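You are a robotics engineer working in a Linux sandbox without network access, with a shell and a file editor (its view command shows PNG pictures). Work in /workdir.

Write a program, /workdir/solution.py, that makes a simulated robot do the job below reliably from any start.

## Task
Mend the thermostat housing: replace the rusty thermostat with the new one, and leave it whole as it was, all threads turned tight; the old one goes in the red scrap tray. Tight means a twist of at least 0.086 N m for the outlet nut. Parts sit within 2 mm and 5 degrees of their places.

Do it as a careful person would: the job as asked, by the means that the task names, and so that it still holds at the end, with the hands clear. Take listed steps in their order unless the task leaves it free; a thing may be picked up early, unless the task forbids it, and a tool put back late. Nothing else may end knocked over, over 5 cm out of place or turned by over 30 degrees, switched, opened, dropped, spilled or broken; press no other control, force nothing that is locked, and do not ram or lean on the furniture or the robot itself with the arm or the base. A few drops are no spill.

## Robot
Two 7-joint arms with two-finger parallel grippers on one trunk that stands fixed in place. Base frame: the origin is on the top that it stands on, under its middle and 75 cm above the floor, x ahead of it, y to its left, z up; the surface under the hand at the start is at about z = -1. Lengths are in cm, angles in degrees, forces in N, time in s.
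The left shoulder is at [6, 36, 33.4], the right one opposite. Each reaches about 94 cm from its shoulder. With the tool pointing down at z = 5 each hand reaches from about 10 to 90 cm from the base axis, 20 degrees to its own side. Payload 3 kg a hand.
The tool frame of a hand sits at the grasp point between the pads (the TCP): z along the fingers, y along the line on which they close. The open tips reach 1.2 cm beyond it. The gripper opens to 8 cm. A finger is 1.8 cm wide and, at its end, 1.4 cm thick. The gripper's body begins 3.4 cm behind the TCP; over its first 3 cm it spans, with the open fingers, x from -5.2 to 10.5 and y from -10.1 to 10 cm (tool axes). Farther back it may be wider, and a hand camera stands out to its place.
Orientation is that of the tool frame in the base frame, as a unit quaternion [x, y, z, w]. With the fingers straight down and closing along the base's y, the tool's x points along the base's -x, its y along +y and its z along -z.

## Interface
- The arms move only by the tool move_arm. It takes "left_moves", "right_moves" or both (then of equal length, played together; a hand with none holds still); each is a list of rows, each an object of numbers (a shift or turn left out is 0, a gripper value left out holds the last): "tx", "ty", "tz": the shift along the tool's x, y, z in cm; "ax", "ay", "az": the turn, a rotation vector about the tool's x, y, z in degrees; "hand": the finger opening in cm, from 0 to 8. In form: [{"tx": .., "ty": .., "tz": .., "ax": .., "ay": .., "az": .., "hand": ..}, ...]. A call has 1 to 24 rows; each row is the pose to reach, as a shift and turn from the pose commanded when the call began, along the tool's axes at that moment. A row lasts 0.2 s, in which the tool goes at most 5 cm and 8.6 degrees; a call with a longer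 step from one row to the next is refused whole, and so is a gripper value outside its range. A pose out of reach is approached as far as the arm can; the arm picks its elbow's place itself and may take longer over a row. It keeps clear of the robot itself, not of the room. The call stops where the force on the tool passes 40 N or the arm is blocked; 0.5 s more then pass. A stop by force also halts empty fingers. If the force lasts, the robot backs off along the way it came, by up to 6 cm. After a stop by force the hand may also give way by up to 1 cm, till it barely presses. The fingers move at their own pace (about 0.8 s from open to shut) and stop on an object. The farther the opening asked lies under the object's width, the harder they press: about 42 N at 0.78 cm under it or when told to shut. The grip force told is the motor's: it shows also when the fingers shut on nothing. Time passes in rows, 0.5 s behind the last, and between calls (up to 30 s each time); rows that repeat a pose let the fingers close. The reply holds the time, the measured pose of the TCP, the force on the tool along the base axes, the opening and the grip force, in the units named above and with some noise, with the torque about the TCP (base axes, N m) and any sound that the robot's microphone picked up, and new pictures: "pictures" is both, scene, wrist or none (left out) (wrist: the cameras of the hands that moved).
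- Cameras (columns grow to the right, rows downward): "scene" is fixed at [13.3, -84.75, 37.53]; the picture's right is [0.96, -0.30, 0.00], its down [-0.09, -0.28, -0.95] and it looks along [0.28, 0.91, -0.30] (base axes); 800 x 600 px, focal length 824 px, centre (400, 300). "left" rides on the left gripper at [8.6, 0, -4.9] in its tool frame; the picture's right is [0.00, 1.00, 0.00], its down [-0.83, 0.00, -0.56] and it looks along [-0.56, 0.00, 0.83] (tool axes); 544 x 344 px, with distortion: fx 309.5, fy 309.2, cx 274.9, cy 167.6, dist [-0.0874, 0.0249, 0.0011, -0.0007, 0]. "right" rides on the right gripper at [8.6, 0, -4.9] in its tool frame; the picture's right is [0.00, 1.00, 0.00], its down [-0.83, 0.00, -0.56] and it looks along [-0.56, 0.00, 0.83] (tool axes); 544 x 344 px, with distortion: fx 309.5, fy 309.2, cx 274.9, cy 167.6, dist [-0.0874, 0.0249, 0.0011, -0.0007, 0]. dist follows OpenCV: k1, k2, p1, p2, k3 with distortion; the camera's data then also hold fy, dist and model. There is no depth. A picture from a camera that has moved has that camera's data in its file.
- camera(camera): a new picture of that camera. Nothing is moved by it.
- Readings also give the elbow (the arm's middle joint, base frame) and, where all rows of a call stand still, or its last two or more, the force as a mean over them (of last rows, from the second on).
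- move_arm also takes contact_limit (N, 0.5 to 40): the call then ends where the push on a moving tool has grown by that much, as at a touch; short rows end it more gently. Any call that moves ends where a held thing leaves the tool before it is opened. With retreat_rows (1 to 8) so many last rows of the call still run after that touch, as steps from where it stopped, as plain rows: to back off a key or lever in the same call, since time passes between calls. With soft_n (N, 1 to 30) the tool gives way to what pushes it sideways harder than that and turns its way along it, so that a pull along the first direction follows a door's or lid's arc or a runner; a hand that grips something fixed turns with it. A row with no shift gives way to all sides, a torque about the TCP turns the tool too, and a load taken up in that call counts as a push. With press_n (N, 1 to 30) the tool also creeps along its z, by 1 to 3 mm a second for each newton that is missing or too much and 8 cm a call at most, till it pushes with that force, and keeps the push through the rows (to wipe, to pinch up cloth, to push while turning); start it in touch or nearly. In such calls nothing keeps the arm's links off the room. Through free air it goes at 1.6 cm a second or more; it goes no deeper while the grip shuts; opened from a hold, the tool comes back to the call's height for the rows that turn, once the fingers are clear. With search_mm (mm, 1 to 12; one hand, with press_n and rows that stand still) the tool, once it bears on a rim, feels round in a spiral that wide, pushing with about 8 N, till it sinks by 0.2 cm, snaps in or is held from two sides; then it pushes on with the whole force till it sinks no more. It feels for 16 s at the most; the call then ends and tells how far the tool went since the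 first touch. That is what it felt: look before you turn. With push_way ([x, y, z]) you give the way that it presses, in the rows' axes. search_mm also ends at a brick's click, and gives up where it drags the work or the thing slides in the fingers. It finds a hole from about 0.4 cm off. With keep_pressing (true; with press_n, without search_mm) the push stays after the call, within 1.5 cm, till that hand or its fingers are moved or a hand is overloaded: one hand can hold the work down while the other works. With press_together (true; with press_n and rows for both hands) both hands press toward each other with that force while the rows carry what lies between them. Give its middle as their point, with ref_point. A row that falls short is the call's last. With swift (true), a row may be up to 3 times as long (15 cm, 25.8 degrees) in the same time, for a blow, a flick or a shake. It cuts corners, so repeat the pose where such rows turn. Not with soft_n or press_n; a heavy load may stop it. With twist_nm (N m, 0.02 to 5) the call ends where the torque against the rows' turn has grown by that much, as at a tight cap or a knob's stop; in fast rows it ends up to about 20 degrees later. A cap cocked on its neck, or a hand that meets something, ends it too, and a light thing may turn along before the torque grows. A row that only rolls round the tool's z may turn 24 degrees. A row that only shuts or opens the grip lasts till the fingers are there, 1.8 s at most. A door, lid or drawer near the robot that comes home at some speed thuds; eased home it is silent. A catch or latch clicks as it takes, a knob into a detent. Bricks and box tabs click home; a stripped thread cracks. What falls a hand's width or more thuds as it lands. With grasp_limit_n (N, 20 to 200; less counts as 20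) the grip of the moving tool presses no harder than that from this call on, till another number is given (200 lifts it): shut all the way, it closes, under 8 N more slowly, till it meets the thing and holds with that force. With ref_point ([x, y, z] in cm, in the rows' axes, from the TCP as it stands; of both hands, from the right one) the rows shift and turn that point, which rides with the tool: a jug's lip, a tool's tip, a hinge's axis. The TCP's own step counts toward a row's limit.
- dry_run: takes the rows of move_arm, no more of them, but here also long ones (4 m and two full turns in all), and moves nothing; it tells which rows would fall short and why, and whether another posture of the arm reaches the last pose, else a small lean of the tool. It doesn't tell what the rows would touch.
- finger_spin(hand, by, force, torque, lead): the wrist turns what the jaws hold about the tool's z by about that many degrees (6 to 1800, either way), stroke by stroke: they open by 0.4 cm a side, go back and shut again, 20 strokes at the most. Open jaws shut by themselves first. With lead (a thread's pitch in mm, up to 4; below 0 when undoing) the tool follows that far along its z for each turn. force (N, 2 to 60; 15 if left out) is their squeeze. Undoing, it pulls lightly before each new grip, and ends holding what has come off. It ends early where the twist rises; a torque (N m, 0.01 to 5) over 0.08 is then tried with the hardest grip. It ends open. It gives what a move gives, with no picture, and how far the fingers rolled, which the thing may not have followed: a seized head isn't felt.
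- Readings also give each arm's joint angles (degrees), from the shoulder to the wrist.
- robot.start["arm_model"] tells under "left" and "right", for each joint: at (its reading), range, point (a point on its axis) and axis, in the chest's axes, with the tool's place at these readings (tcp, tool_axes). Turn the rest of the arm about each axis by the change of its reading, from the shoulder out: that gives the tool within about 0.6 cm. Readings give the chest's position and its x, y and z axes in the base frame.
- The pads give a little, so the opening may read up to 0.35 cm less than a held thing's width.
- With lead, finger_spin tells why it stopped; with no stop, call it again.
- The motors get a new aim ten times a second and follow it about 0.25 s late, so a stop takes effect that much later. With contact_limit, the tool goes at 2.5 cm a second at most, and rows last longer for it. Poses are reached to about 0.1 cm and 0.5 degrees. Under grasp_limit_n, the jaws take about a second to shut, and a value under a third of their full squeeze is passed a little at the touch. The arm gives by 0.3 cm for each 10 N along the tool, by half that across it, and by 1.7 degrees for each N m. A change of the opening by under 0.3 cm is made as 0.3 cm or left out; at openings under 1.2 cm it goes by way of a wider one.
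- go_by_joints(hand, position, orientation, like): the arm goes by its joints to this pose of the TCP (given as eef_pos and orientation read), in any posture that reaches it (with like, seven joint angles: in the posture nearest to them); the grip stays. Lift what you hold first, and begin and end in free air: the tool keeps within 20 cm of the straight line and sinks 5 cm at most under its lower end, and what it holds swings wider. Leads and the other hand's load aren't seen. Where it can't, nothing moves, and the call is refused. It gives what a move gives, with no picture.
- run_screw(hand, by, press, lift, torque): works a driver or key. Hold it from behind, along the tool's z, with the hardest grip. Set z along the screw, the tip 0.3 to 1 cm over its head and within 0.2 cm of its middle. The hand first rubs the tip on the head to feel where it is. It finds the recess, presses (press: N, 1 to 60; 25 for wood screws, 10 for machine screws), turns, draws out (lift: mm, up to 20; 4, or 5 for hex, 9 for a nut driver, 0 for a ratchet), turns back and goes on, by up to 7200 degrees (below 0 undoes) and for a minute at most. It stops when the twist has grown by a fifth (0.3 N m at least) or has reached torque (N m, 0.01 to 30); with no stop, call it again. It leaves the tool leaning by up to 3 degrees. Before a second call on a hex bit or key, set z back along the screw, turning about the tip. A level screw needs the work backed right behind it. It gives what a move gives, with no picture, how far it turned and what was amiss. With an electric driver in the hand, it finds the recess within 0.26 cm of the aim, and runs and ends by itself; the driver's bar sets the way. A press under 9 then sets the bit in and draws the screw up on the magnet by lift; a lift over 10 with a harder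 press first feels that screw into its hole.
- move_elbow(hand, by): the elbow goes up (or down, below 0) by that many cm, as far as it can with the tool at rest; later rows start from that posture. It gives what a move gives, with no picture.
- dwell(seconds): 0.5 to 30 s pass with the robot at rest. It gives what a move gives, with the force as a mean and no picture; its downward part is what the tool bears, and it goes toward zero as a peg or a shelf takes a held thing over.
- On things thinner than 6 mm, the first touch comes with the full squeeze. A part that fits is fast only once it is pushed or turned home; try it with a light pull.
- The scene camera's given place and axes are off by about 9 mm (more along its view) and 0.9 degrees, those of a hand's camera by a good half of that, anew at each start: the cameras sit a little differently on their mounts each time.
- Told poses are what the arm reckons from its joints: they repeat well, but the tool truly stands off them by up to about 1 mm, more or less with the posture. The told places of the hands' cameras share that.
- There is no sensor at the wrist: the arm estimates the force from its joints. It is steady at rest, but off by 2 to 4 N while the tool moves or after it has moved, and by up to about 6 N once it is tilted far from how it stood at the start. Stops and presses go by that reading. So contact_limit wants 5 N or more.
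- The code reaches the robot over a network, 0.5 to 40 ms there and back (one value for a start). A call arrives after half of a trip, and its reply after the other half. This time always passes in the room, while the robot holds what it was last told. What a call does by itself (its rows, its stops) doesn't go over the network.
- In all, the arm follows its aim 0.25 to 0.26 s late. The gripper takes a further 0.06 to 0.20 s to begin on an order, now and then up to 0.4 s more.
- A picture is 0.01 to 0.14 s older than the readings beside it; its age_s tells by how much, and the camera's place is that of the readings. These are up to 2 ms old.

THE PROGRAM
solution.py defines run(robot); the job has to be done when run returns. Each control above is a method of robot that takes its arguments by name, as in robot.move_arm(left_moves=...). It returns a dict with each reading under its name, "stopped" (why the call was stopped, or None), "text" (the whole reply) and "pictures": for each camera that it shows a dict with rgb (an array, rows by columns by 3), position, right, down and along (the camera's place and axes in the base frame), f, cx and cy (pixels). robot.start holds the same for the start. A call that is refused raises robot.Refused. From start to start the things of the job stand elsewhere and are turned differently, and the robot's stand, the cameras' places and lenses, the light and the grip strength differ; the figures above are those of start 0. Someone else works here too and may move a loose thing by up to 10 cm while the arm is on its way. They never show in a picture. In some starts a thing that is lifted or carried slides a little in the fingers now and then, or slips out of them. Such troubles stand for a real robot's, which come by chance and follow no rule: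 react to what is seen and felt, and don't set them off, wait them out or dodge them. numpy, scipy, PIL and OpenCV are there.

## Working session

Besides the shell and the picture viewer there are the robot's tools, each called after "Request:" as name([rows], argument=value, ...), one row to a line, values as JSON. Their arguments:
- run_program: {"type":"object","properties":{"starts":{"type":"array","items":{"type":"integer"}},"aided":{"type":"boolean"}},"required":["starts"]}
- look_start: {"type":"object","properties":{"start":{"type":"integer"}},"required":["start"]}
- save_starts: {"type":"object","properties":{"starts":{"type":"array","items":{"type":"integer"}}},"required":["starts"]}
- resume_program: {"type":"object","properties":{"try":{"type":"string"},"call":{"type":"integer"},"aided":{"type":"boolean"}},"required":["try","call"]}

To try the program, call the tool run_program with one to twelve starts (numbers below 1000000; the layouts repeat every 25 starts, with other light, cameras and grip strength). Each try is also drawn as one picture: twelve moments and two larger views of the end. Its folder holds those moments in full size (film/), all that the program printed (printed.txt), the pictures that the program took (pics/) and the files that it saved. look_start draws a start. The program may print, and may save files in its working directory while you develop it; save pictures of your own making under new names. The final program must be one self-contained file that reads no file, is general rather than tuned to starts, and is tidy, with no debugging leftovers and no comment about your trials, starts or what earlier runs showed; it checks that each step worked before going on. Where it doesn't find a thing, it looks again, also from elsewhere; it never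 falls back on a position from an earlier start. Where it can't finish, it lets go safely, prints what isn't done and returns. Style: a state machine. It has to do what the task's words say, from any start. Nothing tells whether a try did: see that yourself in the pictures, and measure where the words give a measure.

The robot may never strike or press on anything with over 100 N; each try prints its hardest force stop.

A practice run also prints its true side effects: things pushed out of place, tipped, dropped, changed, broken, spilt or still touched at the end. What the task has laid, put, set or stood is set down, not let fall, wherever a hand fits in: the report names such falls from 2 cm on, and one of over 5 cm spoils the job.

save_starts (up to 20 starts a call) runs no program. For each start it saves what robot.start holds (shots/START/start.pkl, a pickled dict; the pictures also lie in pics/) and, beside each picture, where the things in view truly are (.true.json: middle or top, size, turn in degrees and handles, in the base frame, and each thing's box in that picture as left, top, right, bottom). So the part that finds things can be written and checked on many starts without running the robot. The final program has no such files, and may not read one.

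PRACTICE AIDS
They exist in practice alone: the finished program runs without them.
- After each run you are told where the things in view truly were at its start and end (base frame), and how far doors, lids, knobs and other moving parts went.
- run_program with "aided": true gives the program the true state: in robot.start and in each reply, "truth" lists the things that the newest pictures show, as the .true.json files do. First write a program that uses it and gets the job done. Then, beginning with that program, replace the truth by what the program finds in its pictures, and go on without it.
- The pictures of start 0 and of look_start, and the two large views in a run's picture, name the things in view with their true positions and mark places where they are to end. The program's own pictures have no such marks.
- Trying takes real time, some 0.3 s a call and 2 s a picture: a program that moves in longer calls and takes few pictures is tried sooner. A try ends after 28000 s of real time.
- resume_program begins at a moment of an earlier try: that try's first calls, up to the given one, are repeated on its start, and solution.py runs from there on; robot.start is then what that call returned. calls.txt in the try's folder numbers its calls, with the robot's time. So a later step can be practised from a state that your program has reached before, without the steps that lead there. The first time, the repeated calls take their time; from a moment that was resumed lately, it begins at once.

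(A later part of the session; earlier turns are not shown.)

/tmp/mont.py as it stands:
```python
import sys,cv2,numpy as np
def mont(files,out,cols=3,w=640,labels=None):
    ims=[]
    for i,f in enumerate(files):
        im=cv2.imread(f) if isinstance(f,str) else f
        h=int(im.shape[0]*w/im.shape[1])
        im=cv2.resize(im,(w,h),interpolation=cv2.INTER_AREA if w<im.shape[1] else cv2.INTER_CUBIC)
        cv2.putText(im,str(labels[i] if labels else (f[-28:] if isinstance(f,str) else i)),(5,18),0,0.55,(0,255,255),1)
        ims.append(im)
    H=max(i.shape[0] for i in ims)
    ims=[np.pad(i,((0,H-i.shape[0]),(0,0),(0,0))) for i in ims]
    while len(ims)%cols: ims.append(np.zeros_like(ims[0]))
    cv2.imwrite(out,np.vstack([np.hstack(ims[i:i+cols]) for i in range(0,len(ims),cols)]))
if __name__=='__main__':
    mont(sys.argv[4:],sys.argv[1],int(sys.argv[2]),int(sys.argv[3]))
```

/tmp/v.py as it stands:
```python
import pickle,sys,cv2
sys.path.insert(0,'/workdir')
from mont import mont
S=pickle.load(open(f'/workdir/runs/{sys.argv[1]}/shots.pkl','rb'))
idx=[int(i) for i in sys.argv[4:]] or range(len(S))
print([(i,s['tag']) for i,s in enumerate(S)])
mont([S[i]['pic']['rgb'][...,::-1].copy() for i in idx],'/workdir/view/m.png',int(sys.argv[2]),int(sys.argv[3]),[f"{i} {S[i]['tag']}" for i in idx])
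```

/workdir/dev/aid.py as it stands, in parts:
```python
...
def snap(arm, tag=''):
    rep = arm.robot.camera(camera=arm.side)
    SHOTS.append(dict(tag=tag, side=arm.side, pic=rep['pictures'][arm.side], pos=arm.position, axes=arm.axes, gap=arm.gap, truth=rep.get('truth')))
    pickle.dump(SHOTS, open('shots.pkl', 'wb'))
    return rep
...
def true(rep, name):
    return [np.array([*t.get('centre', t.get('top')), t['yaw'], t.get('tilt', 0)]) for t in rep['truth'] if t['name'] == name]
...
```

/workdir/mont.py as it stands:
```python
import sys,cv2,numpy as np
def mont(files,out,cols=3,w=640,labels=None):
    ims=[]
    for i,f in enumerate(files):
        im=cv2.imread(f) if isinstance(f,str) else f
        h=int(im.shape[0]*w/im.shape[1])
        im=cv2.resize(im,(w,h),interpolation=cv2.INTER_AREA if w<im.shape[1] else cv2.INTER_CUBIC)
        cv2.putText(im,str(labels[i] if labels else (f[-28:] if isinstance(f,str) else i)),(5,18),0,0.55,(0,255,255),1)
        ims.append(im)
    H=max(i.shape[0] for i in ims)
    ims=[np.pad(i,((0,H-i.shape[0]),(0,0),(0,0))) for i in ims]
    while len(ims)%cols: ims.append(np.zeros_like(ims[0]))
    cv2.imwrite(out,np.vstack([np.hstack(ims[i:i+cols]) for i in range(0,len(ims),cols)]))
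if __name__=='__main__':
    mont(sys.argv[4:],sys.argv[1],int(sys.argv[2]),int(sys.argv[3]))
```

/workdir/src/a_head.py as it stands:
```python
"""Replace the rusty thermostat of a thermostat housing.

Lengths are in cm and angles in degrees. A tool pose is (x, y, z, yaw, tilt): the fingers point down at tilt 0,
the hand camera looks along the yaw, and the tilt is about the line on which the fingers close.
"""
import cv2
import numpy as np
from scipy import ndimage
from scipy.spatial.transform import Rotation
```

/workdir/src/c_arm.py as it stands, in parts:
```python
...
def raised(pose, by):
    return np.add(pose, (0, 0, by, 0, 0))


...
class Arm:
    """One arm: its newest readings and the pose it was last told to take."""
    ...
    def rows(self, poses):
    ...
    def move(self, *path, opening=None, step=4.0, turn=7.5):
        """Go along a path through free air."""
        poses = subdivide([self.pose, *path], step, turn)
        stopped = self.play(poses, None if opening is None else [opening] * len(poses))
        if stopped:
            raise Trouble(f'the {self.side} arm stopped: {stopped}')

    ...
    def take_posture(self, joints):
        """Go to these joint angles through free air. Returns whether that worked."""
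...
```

Request:
run_program(starts=[20,45], aided=true)

```text
start 20: the program ran to its end; ended at 59 s after 49 calls; force stops 0; side effects: none; picture: runs/018_start20/film.png
truly, at the start (base frame, cm): thermostat housing middle [20.0, -4.9, 3.6], turned -100.0 degrees; new thermostat middle [21.8, -21.1, 1.5], turned 101.0 degrees; water outlet middle [22.0, -4.8, 7.6], turned -100.0 degrees; outlet nut middle [25.7, -5.5, 7.2], turned -100.0 degrees; outlet nut middle [19.1, 0.1, 7.2], turned -100.0 degrees; outlet nut middle [17.5, -8.4, 7.2], turned -100.0 degrees; leaflet middle [46.0, -7.5, 12.7], turned -86.0 degrees; red scrap tray middle [20.6, 20.0, 0.9], turned -90.0 degrees
truly, at the end (base frame, cm): thermostat housing middle [20.0, -4.9, 3.6], turned -100.0 degrees; new thermostat middle [21.8, -21.1, 1.5], turned 101.0 degrees; water outlet middle [22.0, -4.8, 7.6], turned -100.0 degrees; outlet nut middle [25.7, -5.5, 7.2], turned -100.0 degrees; outlet nut middle [19.1, 0.1, 7.2], turned -100.0 degrees; outlet nut middle [17.5, -8.4, 7.2], turned -100.0 degrees; red scrap tray middle [20.6, 20.0, 0.9], turned -90.0 degrees; leaflet middle [46.0, -7.5, 12.7], turned -86.0 degrees
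0.  ] [-0.    0.01  0.02  0.1  -0.09]
  z -0.5 [-0.06  0.06 -0.56 -0.11  0.02] [-0.06  0.07 -0.04 -0.01 -0.06]
  z -0.5 [ 0.01 -0.03 -0.46  0.11 -0.  ] [-0.05  0.04  0.    0.1  -0.06]
  z 1 [ 0.    0.04  0.98  0.   -0.14] [-0.05  0.08 -0.02  0.1  -0.2 ]
  z -0.5 [ 0.   -0.04 -0.54 -0.11  0.14] [-0.05  0.04 -0.06 -0.01 -0.06]
  z -0.5 [ 0.01 -0.01 -0.44  0.11 -0.  ] [-0.04  0.03  0.    0.1  -0.06]
  z -3 [ 0.06  0.05 -3.    0.    0.  ] [ 0.02  0.08  0.    0.1  -0.06]
  z 3 [ 0.   -0.04  2.98 -0.11 -0.14] [ 0.02  0.04 -0.02 -0.01 -0.2 ]
  z -3 [-0.02  0.   -3.04  0.11  0.14] [-0.    0.04 -0.06  0.1  -0.06]
arrive [-0.04  0.09 -0.06 -0.01  0.23]
 dwell [-0.02  0.1  -0.08  0.24  0.23]
 dwell [-0.02  0.09 -0.07  0.24  0.23]
 dwell [-0.02  0.09 -0.07  0.24  0.23]
  small [-0.01  0.08] [ 0.    0.01 -0.01  0.    0.  ] [-0.01  0.02 -0.08  0.24  0.23]
  small [-0.04  0.02] [-0.05  0.06  0.01  0.    0.  ] [-0.02  0.06 -0.07  0.24  0.23]
  small [0.05 0.01] [ 0.11  0.   -0.01  0.    0.  ] [ 0.03  0.05 -0.08  0.24  0.23]
  small [-0.04 -0.06] [-0.03  0.    0.01  0.    0.  ] [ 0.05  0.11 -0.07  0.24  0.23]
  small [-0.03  0.01] [-0.09 -0.07  0.    0.    0.  ] [-0.01  0.02 -0.07  0.24  0.23]
  small [-0.06 -0.01] [0. 0. 0. 0. 0.] [ 0.05  0.04 -0.07  0.24  0.23]
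  small [-0.01  0.03] [-0.06  0.06  0.01  0.    0.  ] [-0.    0.06 -0.06  0.24  0.23]
  small [0.01 0.02] [ 0.    0.   -0.01  0.    0.  ] [-0.02  0.04 -0.07  0.24  0.23]
  small [-0.04 -0.01] [0. 0. 0. 0. 0.] [ 0.02  0.05 -0.07  0.24  0.23]
  small [0.05 0.09] [0. 0. 0. 0. 0.] [-0.03 -0.04 -0.07  0.24  0.23]
  z -0.5 [ 0.01  0.15 -0.5   0.    0.11] [-0.02  0.11 -0.07  0.24  0.33]
  z -0.5 [ 0.02 -0.06 -0.44 -0.   -0.11] [ 0.    0.05 -0.01  0.24  0.23]
  z 1 [-0.02 -0.03  0.94  0.    0.  ] [-0.02  0.02 -0.07  0.24  0.23]
  z -0.5 [ 0.    0.02 -0.45  0.    0.11] [-0.02  0.04 -0.02  0.24  0.33]
  z -0.5 [ 0.01 -0.03 -0.47 -0.   -0.11] [-0.01  0.01  0.01  0.24  0.23]
  z -3 [-0.02  0.03 -3.03  0.    0.  ] [-0.03  0.04 -0.02  0.24  0.23]
  z 3 [-0.01  0.04  3.01  0.    0.  ] [-0.04  0.08 -0.01  0.24  0.23]
  z -3 [ 0.01 -0.03 -3.04  0.    0.11] [-0.03  0.05 -0.05  0.24  0.33]
[19.86, -1.76, 11.95] [0.939, 0.344, 0.002, -0.003]
{'position': array([26.46,  3.82, 16.88]), 'right': array([ 0.65, -0.76, -0.01]), 'down': array([-0.63, -0.54,  0.56]), 'along': array([-0.43, -0.36, -0.83]), 'f': 309.5, 'cx': 274.9, 'cy': 167.6, 'fy': 309.2, 'dist': array([-0.09,  0.02,  0.  , -0.  ,  0.  ]), 'model': 'radial', 'age_s': 0.113}

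start 45: the program ran to its end; ended at 61 s after 49 calls; force stops 0; side effects: none; picture: runs/018_start45/film.png
truly, at the start (base frame, cm): thermostat housing middle [20.0, -4.9, 3.9], turned -100.0 degrees; new thermostat middle [21.8, -21.1, 1.8], turned 101.0 degrees; water outlet middle [22.0, -4.8, 8.0], turned -100.0 degrees; outlet nut middle [25.7, -5.5, 7.5], turned -100.0 degrees; outlet nut middle [19.1, 0.1, 7.5], turned -100.0 degrees; outlet nut middle [17.5, -8.4, 7.5], turned -100.0 degrees; rusty thermostat middle [20.8, -4.6, 4.0], turned -100.0 degrees; scrap top [20.6, 20.0, 0.2], turned -90.0 degrees; leaflet middle [46.0, -7.5, 13.0], turned -86.0 degrees; red scrap tray middle [20.6, 20.0, 1.3], turned -90.0 degrees
truly, at the end (base frame, cm): thermostat housing middle [20.0, -4.9, 3.9], turned -100.0 degrees; new thermostat middle [21.8, -21.1, 1.8], turned 101.0 degrees; water outlet middle [22.0, -4.8, 8.0], turned -100.0 degrees; outlet nut middle [25.7, -5.5, 7.5], turned -100.0 degrees; outlet nut middle [19.1, 0.1, 7.5], turned -100.0 degrees; outlet nut middle [17.5, -8.4, 7.5], turned -100.0 degrees; scrap top [20.6, 20.0, 0.2], turned -90.0 degrees; red scrap tray middle [20.6, 20.0, 1.3], turned -90.0 degrees; leaflet middle [46.0, -7.5, 13.0], turned -86.0 degrees
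 [0. 0. 0. 0. 0.] [-0.   -0.13  0.08  0.1   0.02]
  z -0.5 [ 0.01  0.04 -0.58  0.    0.  ] [ 0.01 -0.09  0.    0.1   0.02]
  z -0.5 [ 0.01 -0.05 -0.47  0.    0.  ] [ 0.02 -0.14  0.03  0.1   0.02]
  z 1 [0.   0.04 0.95 0.   0.  ] [ 0.02 -0.1  -0.02  0.1   0.02]
  z -0.5 [ 0.01  0.   -0.5  -0.    0.02] [ 0.03 -0.1  -0.02  0.1   0.05]
  z -0.5 [-0.01  0.04 -0.47  0.   -0.02] [ 0.02 -0.06  0.01  0.1   0.02]
  z -3 [-0.04 -0.06 -3.03  0.    0.  ] [-0.02 -0.12 -0.02  0.1   0.02]
  z 3 [ 0.02  0.02  3.06 -0.11 -0.11] [-0.   -0.1   0.04 -0.01 -0.09]
  z -3 [-0.06  0.01 -3.01  0.11  0.11] [-0.06 -0.09  0.03  0.1   0.02]
arrive [ 0.03 -0.07  0.02 -0.12 -0.22]
 dwell [ 0.04 -0.07  0.01  0.13 -0.07]
 dwell [ 0.04 -0.07  0.01  0.13 -0.07]
 dwell [ 0.04 -0.07  0.01  0.13 -0.07]
  small [-0.01  0.08] [-0.07  0.07  0.02 -0.   -0.15] [-0.02 -0.08  0.03  0.13 -0.22]
  small [-0.04  0.02] [ 0.    0.   -0.01  0.    0.15] [ 0.02 -0.1   0.02  0.13 -0.07]
  small [0.05 0.01] [ 0.    0.    0.   -0.   -0.15] [-0.04 -0.11  0.02  0.13 -0.22]
  small [-0.04 -0.06] [0.   0.   0.   0.   0.15] [ 0.01 -0.05  0.02  0.13 -0.07]
  small [-0.03  0.01] [0. 0. 0. 0. 0.] [ 0.04 -0.07  0.02  0.13 -0.07]
  small [-0.06 -0.01] [-0.07 -0.04  0.    0.    0.  ] [ 0.03 -0.09  0.02  0.13 -0.07]
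  small [-0.01  0.03] [ 0.    0.01 -0.01  0.    0.  ] [ 0.04 -0.12  0.01  0.13 -0.07]
  small [0.01 0.02] [-0.07  0.06 -0.01 -0.   -0.15] [-0.05 -0.08  0.    0.13 -0.22]
  small [-0.04 -0.01] [ 0.01  0.   -0.01  0.    0.15] [ 0.   -0.07 -0.01  0.13 -0.07]
  small [0.05 0.09] [0. 0. 0. 0. 0.] [-0.05 -0.16 -0.01  0.13 -0.07]
  z -0.5 [ 0.02  0.08 -0.47  0.    0.  ] [-0.03 -0.08  0.02  0.13 -0.07]
  z -0.5 [-0.01 -0.04 -0.48  0.    0.  ] [-0.04 -0.12  0.04  0.13 -0.07]
  z 1 [ 0.    0.02  0.93 -0.   -0.15] [-0.04 -0.1  -0.03  0.13 -0.22]
  z -0.5 [-0.02  0.02 -0.48  0.    0.15] [-0.06 -0.08 -0.01  0.13 -0.07]
  z -0.5 [ 0.01 -0.03 -0.49  0.    0.  ] [-0.05 -0.11  0.    0.13 -0.07]
  z -3 [ 0.03 -0.05 -2.8   0.   -0.19] [0. 0. 0. 0. 0.]
  z 3 [-0.02  0.08  3.   -0.    0.04] [-0.02  0.08  0.   -0.    0.04]
  z -3 [ 0.01  0.   -2.96  0.    0.  ] [-0.01  0.08  0.04 -0.    0.04]
[19.86, -1.89, 12.24] [0.939, 0.343, -0.002, 0.0]
{'position': array([26.48,  3.69, 17.1 ]), 'right': array([ 0.64, -0.76, -0.  ]), 'down': array([-0.63, -0.53,  0.56]), 'along': array([-0.43, -0.36, -0.83]), 'f': 309.5, 'cx': 274.9, 'cy': 167.6, 'fy': 309.2, 'dist': array([-0.09,  0.02,  0.  , -0.  ,  0.  ]), 'model': 'radial', 'age_s': 0.019}
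```

```bash
cd /workdir; cat runs/018_start20/printed.txt | cut -c1-600 | head -24; ls -la --time-style=full-iso runs/018* runs/019* | grep -E "printed|solution"
```

```text
arrive [ 0.01  0.01 -0.02  0.35 -0.2 ]
 dwell [ 0.01  0.03  0.01  0.1  -0.06]
 dwell [ 0.01  0.03  0.    0.1  -0.06]
 dwell [ 0.01  0.03  0.01  0.1  -0.06]
  small [ 0.01 -0.01] [ 0.    0.   -0.01  0.    0.  ] [ 0.    0.04  0.    0.1  -0.06]
  small [0.04 0.01] [0. 0. 0. 0. 0.] [-0.04  0.03  0.    0.1  -0.06]
  small [-0.03  0.02] [0. 0. 0. 0. 0.] [-0.    0.01  0.    0.1  -0.06]
  small [0.08 0.06] [0.07 0.07 0.01 0.   0.  ] [-0.01  0.02  0.01  0.1  -0.06]
  small [-0.04 -0.08] [-0.08 -0.04  0.    0.   -0.14] [-0.05  0.06  0.01  0.1  -0.2 ]
  small [-0.04  0.  ] [ 0.    0.   -0.01 -0.    0.14] [-0.01  0.06  0.    0.1  -0.06]
  small [-0.14 -0.01] [-0.12 -0.01  0.01  0.   -0.14] [ 0.01  0.06  0.01  0.1  -0.2 ]
  small [-0.07 -0.04] [-0.09 -0.05  0.01 -0.11  0.11] [-0.01  0.05  0.02 -0.01 -0.09]
  small [-0.03 -0.02] [ 0.    0.01  0.    0.11 -0.  ] [ 0.02  0.08  0.02  0.1  -0.09]
  small [0.02 0.06] [ 0.   -0.01  0.    0.    0.  ] [-0.    0.01  0.02  0.1  -0.09]
  z -0.5 [-0.06  0.06 -0.56 -0.11  0.02] [-0.06  0.07 -0.04 -0.01 -0.06]
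  z -0.5 [ 0.01 -0.03 -0.46  0.11 -0.  ] [-0.05  0.04  0.    0.1  -0.06]
  z 1 [ 0.    0.04  0.98  0.   -0.14] [-0.05  0.08 -0.02  0.1  -0.2 ]
  z -0.5 [ 0.   -0.04 -0.54 -0.11  0.14] [-0.05  0.04 -0.06 -0.01 -0.06]
  z -0.5 [ 0.01 -0.01 -0.44  0.11 -0.  ] [-0.04  0.03  0.    0.1  -0.06]
  z -3 [ 0.06  0.05 -3.    0.    0.  ] [ 0.02  0.08  0.    0.1  -0.06]
  z 3 [ 0.   -0.04  2.98 -0.11 -0.14] [ 0.02  0.04 -0.02 -0.01 -0.2 ]
  z -3 [-0.02  0.   -3.04  0.11  0.14] [-0.    0.04 -0.06  0.1  -0.06]
arrive [-0.04  0.09 -0.06 -0.01  0.23]
 dwell [-0.02  0.1  -0.08  0.24  0.23]
-rw-r--r--  1 agent agent    3437 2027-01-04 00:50:05.853525034 +0000 printed.txt
-rw-r--r--  1 agent agent   14522 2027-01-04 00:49:33.307068308 +0000 solution.py
-rw-r--r--  1 agent agent    3425 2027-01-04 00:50:09.369525162 +0000 printed.txt
-rw-r--r--  1 agent agent   14522 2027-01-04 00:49:32.702797424 +0000 solution.pyls: cannot access 'runs/019*': No such file or directory
```

```bash
cd /workdir && python3 /tmp/v.py 013_start0 2 960 10 11 12 13 && cp view/m.png view/m1.png && python3 /tmp/v.py 011_start0 2 960 0 1 2 3
```

```text
[(0, 'open'), (1, 'open'), (2, 'open'), (3, 'open'), (4, 'open'), (5, 'atold'), (6, 'heldold'), (7, 'heldold'), (8, 'tray'), (9, 'tray'), (10, 'empty'), (11, 'empty'), (12, 'empty'), (13, 'empty')]
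[(0, 'whole'), (1, 'whole'), (2, 'whole'), (3, 'whole'), (4, 'whole'), (5, 'overnut'), (6, 'atnut'), (7, 'pull'), (8, 'pull'), (9, 'pull'), (10, 'pull'), (11, 'pull'), (12, 'heldnut'), (13, 'heldnut'), (14, 'tablenut'), (15, 'tablenut'), (16, 'overnut'), (17, 'atnut'), (18, 'pull'), (19, 'pull'), (20, 'pull'), (21, 'pull'), (22, 'pull'), (23, 'heldnut'), (24, 'heldnut'), (25, 'tablenut'), (26, 'tablenut'), (27, 'overnut'), (28, 'atnut'), (29, 'pull'), (30, 'pull'), (31, 'pull'), (32, 'pull'), (33, 'pull'), (34, 'heldnut'), (35, 'heldnut'), (36, 'tablenut'), (37, 'tablenut'), (38, 'nonuts'), (39, 'nonuts'), (40, 'nonuts'), (41, 'nonuts'), (42, 'atoutlet'), (43, 'heldoutlet'), (44, 'heldoutlet'), (45, 'tableoutlet'), (46, 'tableoutlet'), (47, 'tableoutlet'), (48, 'new'), (49, 'new'), (50, 'new')]
```

View /workdir/view/m1.png

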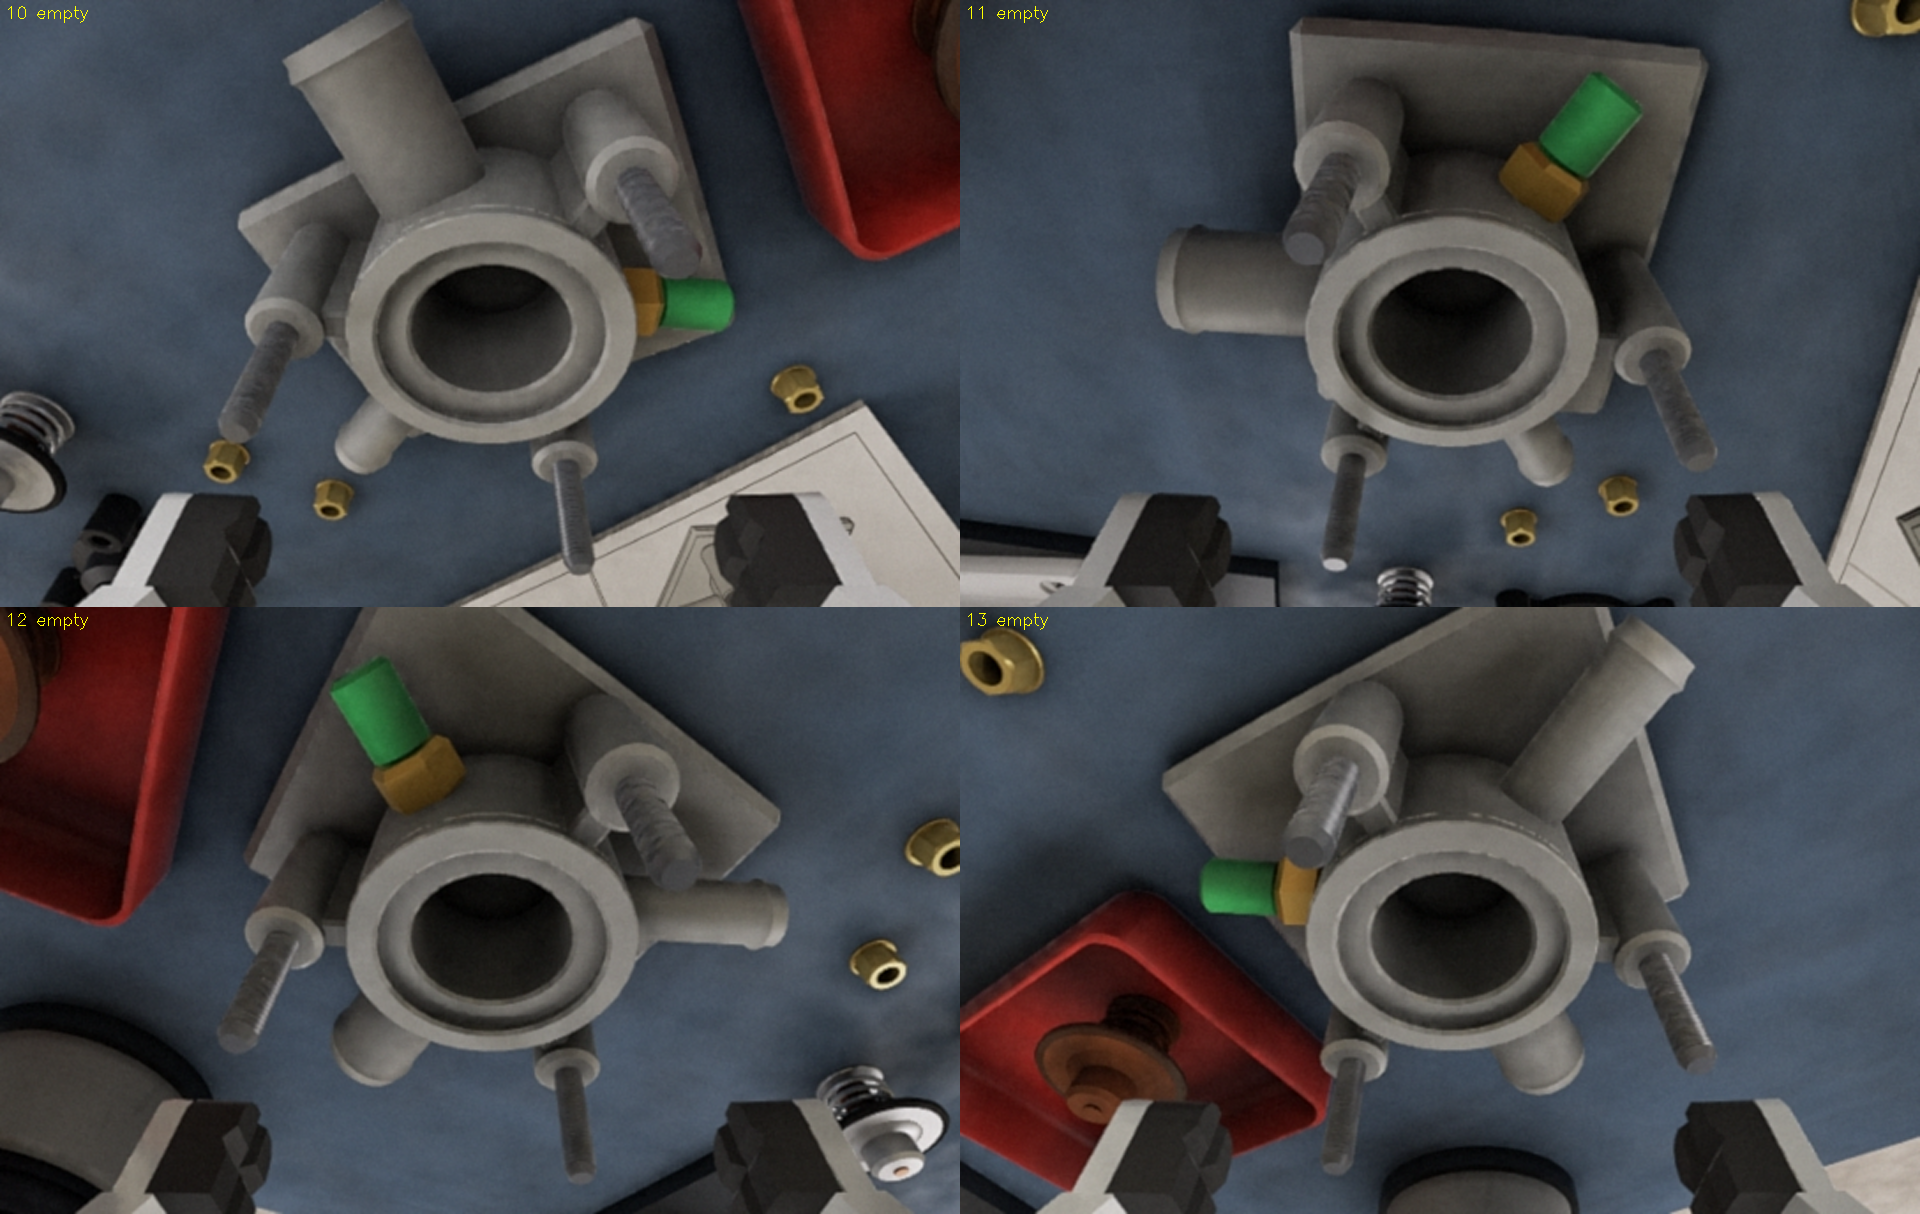

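View /workdir/view/m.png

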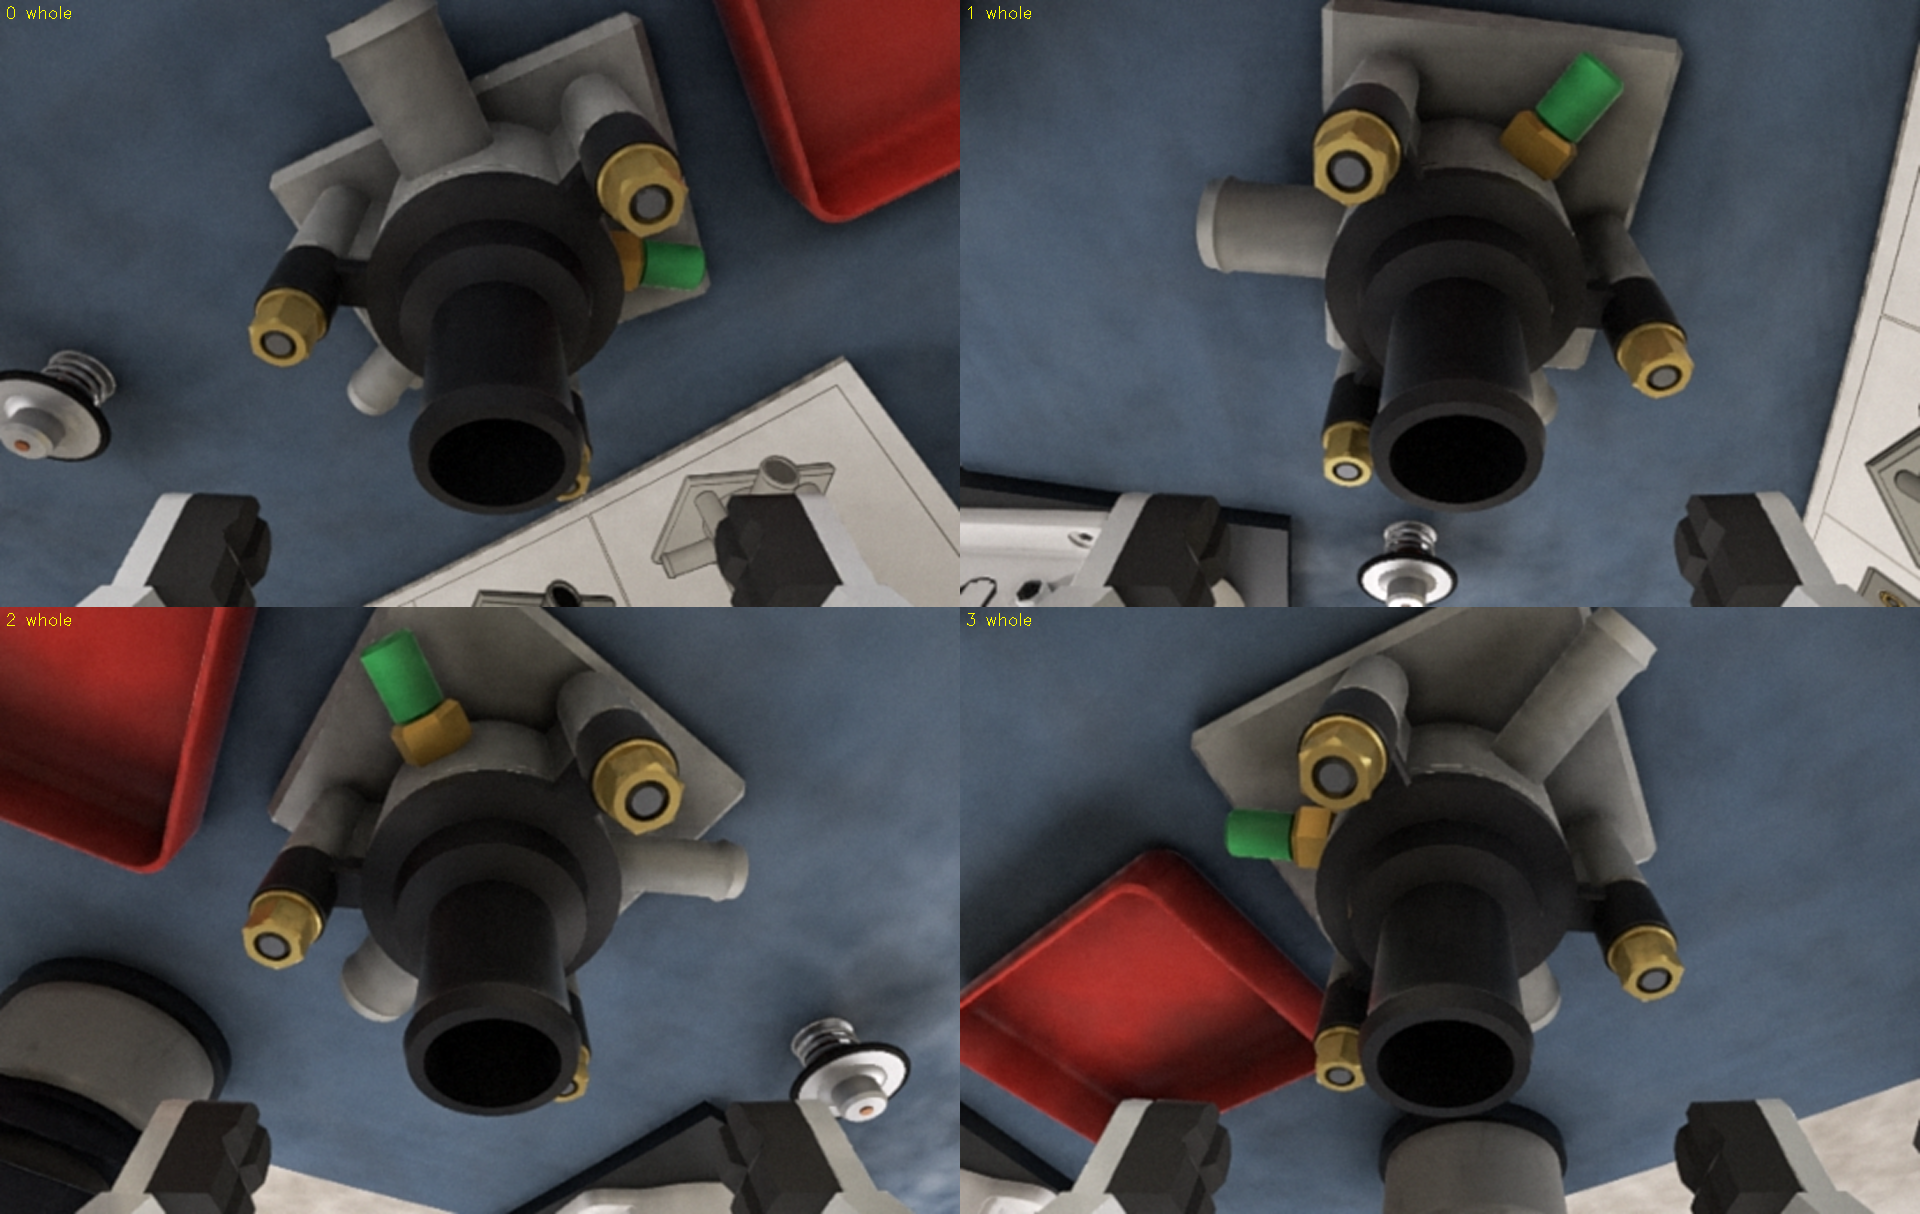

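```bash
cd /workdir && python3 - <<'EOF'
import json,glob,collections
S=collections.defaultdict(set)
for f in glob.glob('shots/*/pics/*.true.json')+glob.glob('shots/*/*.true.json'):
    d=json.load(open(f))
    for t in (d if isinstance(d,list) else d.get('things',d)):
        S[t['name']].add(tuple(t.get('size',())))
for k,v in S.items(): print(k,v)
EOF
cat > dev/e13.py <<'EOF'
def run(robot):
    L, R = Arm(robot, 'left'), Arm(robot, 'right')
    for a in (L, R):
        a.move([*a.pose[:2], 42, *a.pose[3:]], [36, 30 * a.sign, 42, 0, 0])
    for a in (L, R):
        for y in (0, 60, 120, 180):
            a.move([36, 30 * a.sign, 42, -a.sign * y, 0], turn=22); snap(a, 'survey')
        a.move([36, 30 * a.sign, 42, -a.sign * 60, 0], turn=22)
    print(R.take_posture([-90, 0, 0, 110, 0, 70, 0]), L.take_posture([60, -22, 0, 135, 0, 67, 0])); snap(L, 'ready')
    robot.camera(camera='scene')
    rng = np.random.default_rng(int(abs(robot.start['left_eef_pos'][0]) * 100)); out = []
    t0 = time.time()
    for k in range(70):
        g = np.array([rng.uniform(-2, 30), rng.uniform(-48, 48), 3, rng.uniform(-230, 40), rng.choice([0, 0, 0, 20, -20, 40, -40])])
        path = [L.pose, [30, 0, 25, *g[3:]], raised(g, 9), g]
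        poses = np.concatenate([np.linspace(a, b, n + 1)[1:] for a, b, n in zip(path[:-1], path[1:], (4, 14, 6))])
        try: text = robot.dry_run(left_moves=L.rows(poses))['text']
        except robot.Refused as e: text = 'refused ' + str(e)
        out.append((poses, text, L.joints, R.joints))
    print(time.time() - t0)
    pickle.dump(out, open('probes.pkl', 'wb'))
EOF
cat src/a_head.py src/b_kin.py src/c_arm.py dev/aid.py dev/e13.py > solution.py
```

```text
thermostat housing {(13.9, 13.7, 8.3)}
new thermostat {(5.4, 5.4, 4.1)}
water outlet {(10.6, 9.4, 6.0)}
outlet nut {(1.7, 1.7, 1.1)}
scrap {(14.4, 10.4)}
leaflet {(42.0, 19.3, 26.5)}
red scrap tray {(15.0, 11.0, 3.0)}
rusty thermostat {(5.4, 5.4, 4.1)}
cylinder head {(20.0, 16.4, 14.4)}
camshaft {(22.7, 5.6, 5.6)}
```

Request:
run_program(starts=[1,3,4,13,15,22,23,24,57,38,7,21], aided=true)

```text
start 1: the program ran to its end; ended at 24 s after 94 calls; force stops 0; side effects: none; picture: runs/019_start1/film.png
truly, at the start (base frame, cm): thermostat housing middle [20.0, -12.0, 3.9], turned -72.0 degrees; new thermostat middle [33.2, -25.9, 1.8], turned 172.0 degrees; water outlet middle [21.6, -11.0, 7.9], turned -72.0 degrees; outlet nut middle [25.2, -9.8, 7.5], turned -72.0 degrees; outlet nut middle [16.7, -8.1, 7.5], turned -72.0 degrees; outlet nut middle [19.5, -16.3, 7.5], turned -72.0 degrees; scrap top [15.0, 21.2, 0.1], turned -80.0 degrees; leaflet middle [50.0, -8.7, 13.0], turned -75.0 degrees
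truly, at the end (base frame, cm): thermostat housing middle [20.0, -12.0, 3.9], turned -72.0 degrees; new thermostat middle [33.2, -25.9, 1.8], turned 172.0 degrees; water outlet middle [21.6, -11.0, 7.9], turned -72.0 degrees; outlet nut middle [25.2, -9.8, 7.5], turned -72.0 degrees; outlet nut middle [16.7, -8.1, 7.5], turned -72.0 degrees; outlet nut middle [19.5, -16.3, 7.5], turned -72.0 degrees; scrap top [15.0, 21.2, 0.1], turned -80.0 degrees; leaflet middle [50.0, -8.7, 13.0], turned -75.0 degrees
True True
16.775711059570312

start 3: the program ran to its end; ended at 24 s after 94 calls; force stops 0; side effects: none; picture: runs/019_start3/film.png
truly, at the start (base frame, cm): thermostat housing middle [11.6, 15.7, 3.5], turned -48.0 degrees; new thermostat middle [16.4, -3.9, 1.4], turned -3.0 degrees; water outlet middle [12.7, 17.3, 7.5], turned -48.0 degrees; outlet nut middle [15.5, 19.8, 7.0], turned -48.0 degrees; outlet nut middle [12.8, 11.6, 7.0], turned -48.0 degrees; scrap top [25.7, 36.3, -0.3], turned -96.0 degrees; leaflet middle [51.0, 16.9, 12.6], turned -84.0 degrees; red scrap tray middle [25.7, 36.3, 0.8], turned -96.0 degrees
truly, at the end (base frame, cm): thermostat housing middle [11.6, 15.7, 3.5], turned -48.0 degrees; new thermostat middle [16.4, -3.9, 1.4], turned -3.0 degrees; water outlet middle [12.7, 17.3, 7.5], turned -48.0 degrees; outlet nut middle [15.5, 19.8, 7.0], turned -48.0 degrees; outlet nut middle [12.8, 11.6, 7.0], turned -48.0 degrees; cylinder head middle [3.4, -110.1, 6.5], turned -96.0 degrees; leaflet middle [51.0, 16.9, 12.6], turned -84.0 degrees
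True True
18.291487455368042

start 4: the program ran to its end; ended at 23 s after 94 calls; force stops 0; side effects: none; picture: runs/019_start4/film.png
truly, at the start (base frame, cm): thermostat housing middle [21.7, -21.9, 3.7], turned -59.0 degrees; new thermostat middle [27.1, -37.0, 1.6], turned 109.0 degrees; water outlet middle [23.1, -20.6, 7.7], turned -59.0 degrees; outlet nut middle [26.3, -18.6, 7.3], turned -59.0 degrees; outlet nut middle [17.7, -18.8, 7.3], turned -59.0 degrees; outlet nut middle [22.1, -26.2, 7.3], turned -59.0 degrees; scrap top [17.6, 10.2, -0.1], turned -77.0 degrees; leaflet middle [43.4, -2.7, 12.8], turned -66.0 degrees
truly, at the end (base frame, cm): thermostat housing middle [21.7, -21.9, 3.7], turned -59.0 degrees; new thermostat middle [27.1, -37.0, 1.6], turned 109.0 degrees; water outlet middle [23.1, -20.6, 7.7], turned -59.0 degrees; outlet nut middle [26.3, -18.6, 7.3], turned -59.0 degrees; outlet nut middle [17.7, -18.8, 7.3], turned -59.0 degrees; outlet nut middle [22.1, -26.2, 7.3], turned -59.0 degrees; leaflet middle [43.4, -2.7, 12.8], turned -66.0 degrees; red scrap tray middle [17.6, 10.2, 1.0], turned -77.0 degrees
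True True
18.365615367889404

start 13: the program ran to its end; ended at 27 s after 94 calls; force stops 0; side effects: none; picture: runs/019_start13/film.png
truly, at the start (base frame, cm): thermostat housing middle [19.3, 17.7, 3.5], turned 43.0 degrees; new thermostat middle [0.6, 16.2, 1.4], turned 59.0 degrees; water outlet middle [17.7, 18.8, 7.5], turned 43.0 degrees; outlet nut middle [15.1, 21.5, 7.1], turned 43.0 degrees; outlet nut middle [17.0, 13.1, 7.1], turned 43.0 degrees; outlet nut middle [23.4, 19.0, 7.1], turned 43.0 degrees; scrap top [10.4, -11.9, -0.3], turned 91.0 degrees
truly, at the end (base frame, cm): thermostat housing middle [19.3, 17.7, 3.5], turned 43.0 degrees; new thermostat middle [0.6, 16.2, 1.4], turned 59.0 degrees; water outlet middle [17.7, 18.8, 7.5], turned 43.0 degrees; outlet nut middle [15.1, 21.5, 7.1], turned 43.0 degrees; outlet nut middle [17.0, 13.1, 7.1], turned 43.0 degrees; outlet nut middle [23.4, 19.0, 7.1], turned 43.0 degrees; scrap top [10.4, -11.9, -0.3], turned 91.0 degrees; red scrap tray middle [10.4, -11.9, 0.8], turned 91.0 degrees
True True
19.66657066345215

start 15: the program ran to its end; ended at 26 s after 94 calls; force stops 0; side effects: none; picture: runs/019_start15/film.png
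truly, at the start (base frame, cm): thermostat housing middle [9.4, -20.1, 3.9], turned -67.0 degrees; new thermostat middle [24.4, -46.2, 1.8], turned -147.0 degrees; water outlet middle [10.9, -18.9, 7.9], turned -67.0 degrees; outlet nut middle [14.4, -17.5, 7.5], turned -67.0 degrees; outlet nut middle [5.8, -16.4, 7.5], turned -67.0 degrees; outlet nut middle [9.2, -24.4, 7.5], turned -67.0 degrees; rusty thermostat middle [9.8, -19.4, 4.0], turned -67.0 degrees; scrap top [21.1, 7.2, 0.1], turned -102.0 degrees; leaflet middle [44.0, -22.3, 13.0], turned -95.0 degrees
truly, at the end (base frame, cm): thermostat housing middle [9.4, -20.1, 3.9], turned -67.0 degrees; new thermostat middle [24.4, -46.2, 1.8], turned -147.0 degrees; water outlet middle [10.9, -18.9, 7.9], turned -67.0 degrees; outlet nut middle [14.4, -17.5, 7.5], turned -67.0 degrees; outlet nut middle [5.8, -16.4, 7.5], turned -67.0 degrees; outlet nut middle [9.2, -24.4, 7.5], turned -67.0 degrees; rusty thermostat middle [9.8, -19.4, 4.0], turned -67.0 degrees; scrap top [21.1, 7.2, 0.1], turned -102.0 degrees; red scrap tray middle [21.1, 7.2, 1.2], turned -102.0 degrees; leaflet middle [44.0, -22.3, 13.0], turned -95.0 degrees
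True True
18.378811836242676

start 22: the program ran to its end; ended at 27 s after 94 calls; force stops 0; side effects: none; picture: runs/019_start22/film.png
truly, at the start (base frame, cm): thermostat housing middle [19.7, -18.5, 3.7], turned -153.0 degrees; new thermostat middle [22.0, -38.8, 1.6], turned -160.0 degrees; water outlet middle [20.9, -20.0, 7.7], turned -153.0 degrees; outlet nut middle [22.6, -23.3, 7.3], turned -153.0 degrees; outlet nut middle [23.1, -14.7, 7.3], turned -153.0 degrees; outlet nut middle [15.4, -18.6, 7.3], turned -153.0 degrees; leaflet middle [42.9, -1.2, 12.8], turned -81.0 degrees
truly, at the end (base frame, cm): thermostat housing middle [19.7, -18.5, 3.7], turned -153.0 degrees; new thermostat middle [22.0, -38.8, 1.6], turned -160.0 degrees; water outlet middle [20.9, -20.0, 7.7], turned -153.0 degrees; outlet nut middle [22.6, -23.3, 7.3], turned -153.0 degrees; outlet nut middle [23.1, -14.7, 7.3], turned -153.0 degrees; outlet nut middle [15.4, -18.6, 7.3], turned -153.0 degrees; leaflet middle [42.9, -1.2, 12.8], turned -81.0 degrees
True True
17.393329620361328

start 23: the program ran to its end; ended at 29 s after 94 calls; force stops 0; side effects: none; picture: runs/019_start23/film.png
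truly, at the start (base frame, cm): thermostat housing middle [16.5, 10.7, 3.2], turned 119.0 degrees; new thermostat middle [-1.4, 19.8, 1.1], turned 123.0 degrees; water outlet middle [15.1, 9.4, 7.2], turned 119.0 degrees; outlet nut middle [11.8, 7.5, 6.8], turned 119.0 degrees; outlet nut middle [20.4, 7.4, 6.8], turned 119.0 degrees; outlet nut middle [16.2, 15.0, 6.8], turned 119.0 degrees; rusty thermostat middle [16.1, 10.0, 3.3], turned 119.0 degrees; scrap top [3.3, -13.8, -0.6], turned -173.0 degrees
truly, at the end (base frame, cm): thermostat housing middle [16.5, 10.7, 3.2], turned 119.0 degrees; water outlet middle [15.1, 9.4, 7.2], turned 119.0 degrees; outlet nut middle [11.8, 7.5, 6.8], turned 119.0 degrees; scrap top [3.3, -13.8, -0.6], turned -173.0 degrees
True True
19.167603492736816

start 24: the program ran to its end; ended at 24 s after 94 calls; force stops 0; side effects: none; picture: runs/019_start24/film.png
truly, at the start (base frame, cm): thermostat housing middle [23.4, -3.9, 3.6], turned -78.0 degrees; new thermostat middle [13.0, -22.4, 1.5], turned 177.0 degrees; water outlet middle [25.1, -3.1, 7.7], turned -78.0 degrees; outlet nut middle [28.8, -2.3, 7.2], turned -78.0 degrees; outlet nut middle [20.5, 0.3, 7.2], turned -78.0 degrees; outlet nut middle [22.4, -8.1, 7.2], turned -78.0 degrees; leaflet middle [46.0, 0.0, 12.7], turned -101.0 degrees
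truly, at the end (base frame, cm): thermostat housing middle [23.4, -3.9, 3.6], turned -78.0 degrees; new thermostat middle [13.0, -22.4, 1.5], turned 177.0 degrees; water outlet middle [25.1, -3.1, 7.7], turned -78.0 degrees; outlet nut middle [28.8, -2.3, 7.2], turned -78.0 degrees; outlet nut middle [20.5, 0.3, 7.2], turned -78.0 degrees; outlet nut middle [22.4, -8.1, 7.2], turned -78.0 degrees; rusty thermostat middle [23.9, -3.3, 3.7], turned -78.0 degrees; leaflet middle [46.0, 0.0, 12.7], turned -101.0 degrees
True True
17.225582599639893

start 57: the program ran to its end; ended at 26 s after 94 calls; force stops 0; side effects: none; picture: runs/019_start57/film.png
truly, at the start (base frame, cm): thermostat housing middle [18.7, 16.9, 3.2], turned 42.0 degrees; new thermostat middle [2.8, 17.6, 1.2], turned 100.0 degrees; water outlet middle [17.2, 18.0, 7.3], turned 42.0 degrees; outlet nut middle [16.5, 12.3, 6.8], turned 42.0 degrees; outlet nut middle [22.9, 18.1, 6.8], turned 42.0 degrees; scrap top [4.4, -14.3, -0.5], turned 84.0 degrees
truly, at the end (base frame, cm): thermostat housing middle [18.7, 16.9, 3.2], turned 42.0 degrees; new thermostat middle [2.8, 17.6, 1.2], turned 100.0 degrees; water outlet middle [17.2, 18.0, 7.3], turned 42.0 degrees; outlet nut middle [16.5, 12.3, 6.8], turned 42.0 degrees; outlet nut middle [22.9, 18.1, 6.8], turned 42.0 degrees; scrap top [4.4, -14.3, -0.5], turned 84.0 degrees
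True True
18.52013874053955

start 38: the program ran to its end; ended at 27 s after 94 calls; force stops 0; side effects: none; picture: runs/019_start38/film.png
truly, at the start (base frame, cm): thermostat housing middle [10.7, -17.3, 3.9], turned -137.0 degrees; new thermostat middle [29.4, -15.9, 1.8], turned -121.0 degrees; water outlet middle [12.3, -18.4, 7.9], turned -137.0 degrees; outlet nut middle [14.9, -21.2, 7.5], turned -137.0 degrees; outlet nut middle [13.0, -12.7, 7.5], turned -137.0 degrees; outlet nut middle [6.6, -18.6, 7.5], turned -137.0 degrees; rusty thermostat middle [11.5, -17.5, 4.0], turned -137.0 degrees; scrap top [19.6, 12.3, 0.1], turned -89.0 degrees; leaflet middle [49.3, -2.8, 13.0], turned -90.0 degrees
truly, at the end (base frame, cm): thermostat housing middle [10.7, -17.3, 3.9], turned -137.0 degrees; new thermostat middle [29.4, -15.9, 1.8], turned -121.0 degrees; water outlet middle [12.3, -18.4, 7.9], turned -137.0 degrees; outlet nut middle [14.9, -21.2, 7.5], turned -137.0 degrees; outlet nut middle [13.0, -12.7, 7.5], turned -137.0 degrees; outlet nut middle [6.6, -18.6, 7.5], turned -137.0 degrees; rusty thermostat middle [11.5, -17.5, 4.0], turned -137.0 degrees; scrap top [19.6, 12.3, 0.1], turned -89.0 degrees; leaflet middle [49.3, -2.8, 13.0], turned -90.0 degrees; red scrap tray middle [19.6, 12.3, 1.2], turned -89.0 degrees
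True True
17.56559467315674

start 7: the program ran to its end; ended at 31 s after 94 calls; force stops 0; side effects: none; picture: runs/019_start7/film.png
truly, at the start (base frame, cm): thermostat housing middle [26.0, 119.1, 3.3], turned -138.0 degrees; new thermostat middle [42.0, 118.5, 1.2], turned -80.0 degrees; water outlet middle [27.6, 118.0, 7.4], turned -138.0 degrees; outlet nut middle [30.1, 115.2, 6.9], turned -138.0 degrees; outlet nut middle [28.3, 123.7, 6.9], turned -138.0 degrees; outlet nut middle [21.9, 117.9, 6.9], turned -138.0 degrees; scrap top [40.3, 150.3, -0.4], turned -96.0 degrees; leaflet middle [48.8, 0.5, 12.4], turned -96.0 degrees; cylinder head middle [18.1, 3.8, 6.4], turned -96.0 degrees; camshaft middle [22.2, -23.9, 2.8], turned -96.0 degrees
truly, at the end (base frame, cm): thermostat housing middle [26.0, 119.1, 3.3], turned -138.0 degrees; new thermostat middle [42.0, 118.5, 1.2], turned -80.0 degrees; water outlet middle [27.6, 118.0, 7.4], turned -138.0 degrees; outlet nut middle [30.1, 115.2, 6.9], turned -138.0 degrees; outlet nut middle [28.3, 123.7, 6.9], turned -138.0 degrees; outlet nut middle [21.9, 117.9, 6.9], turned -138.0 degrees; scrap top [40.3, 150.3, -0.4], turned -96.0 degrees; cylinder head middle [18.1, 3.8, 6.4], turned -96.0 degrees; leaflet middle [48.8, 0.5, 12.4], turned -96.0 degrees; large yellow marked gear middle [10.0, -94.9, 0.5], turned -96.0 degrees; synchro hub middle [10.2, -83.8, 0.3], turned -96.0 degrees; ball bearing middle [-0.6, -95.8, -0.1], turned -96.0 degrees; brass synchro ring middle [0.3, -87.3, -0.4], turned -96.0 degrees; small blue marked gear middle [19.7, -89.4, 0.5], turned -96.0 degrees; camshaft middle [22.2, -23.9, 2.8], turned -96.0 degrees; brass synchro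 ring middle [1.7, -78.9, -0.4], turned -96.0 degrees
True True
19.986523628234863

start 21: the program ran to its end; ended at 23 s after 94 calls; force stops 0; side effects: none; picture: runs/019_start21/film.png
truly, at the start (base frame, cm): thermostat housing middle [21.6, -8.4, 3.7], turned -112.0 degrees; new thermostat middle [3.1, -16.3, 1.6], turned 147.0 degrees; water outlet middle [23.5, -8.7, 7.8], turned -112.0 degrees; outlet nut middle [27.0, -10.0, 7.3], turned -112.0 degrees; outlet nut middle [21.6, -3.3, 7.3], turned -112.0 degrees; outlet nut middle [18.4, -11.3, 7.3], turned -112.0 degrees; rusty thermostat middle [22.4, -8.2, 3.8], turned -112.0 degrees; scrap top [19.8, 18.9, 0.0], turned -90.0 degrees; leaflet middle [43.8, 4.1, 12.8], turned -86.0 degrees; red scrap tray middle [19.8, 18.9, 1.1], turned -90.0 degrees
truly, at the end (base frame, cm): thermostat housing middle [21.6, -8.4, 3.7], turned -112.0 degrees; new thermostat middle [3.1, -16.3, 1.6], turned 147.0 degrees; water outlet middle [23.5, -8.7, 7.8], turned -112.0 degrees; outlet nut middle [27.0, -10.0, 7.3], turned -112.0 degrees; outlet nut middle [21.6, -3.3, 7.3], turned -112.0 degrees; outlet nut middle [18.4, -11.3, 7.3], turned -112.0 degrees; rusty thermostat middle [22.4, -8.2, 3.8], turned -112.0 degrees; scrap top [19.8, 18.9, 0.0], turned -90.0 degrees; leaflet middle [43.8, 4.1, 12.8], turned -86.0 degrees; red scrap tray middle [19.8, 18.9, 1.1], turned -90.0 degrees
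True True
16.592673301696777
```

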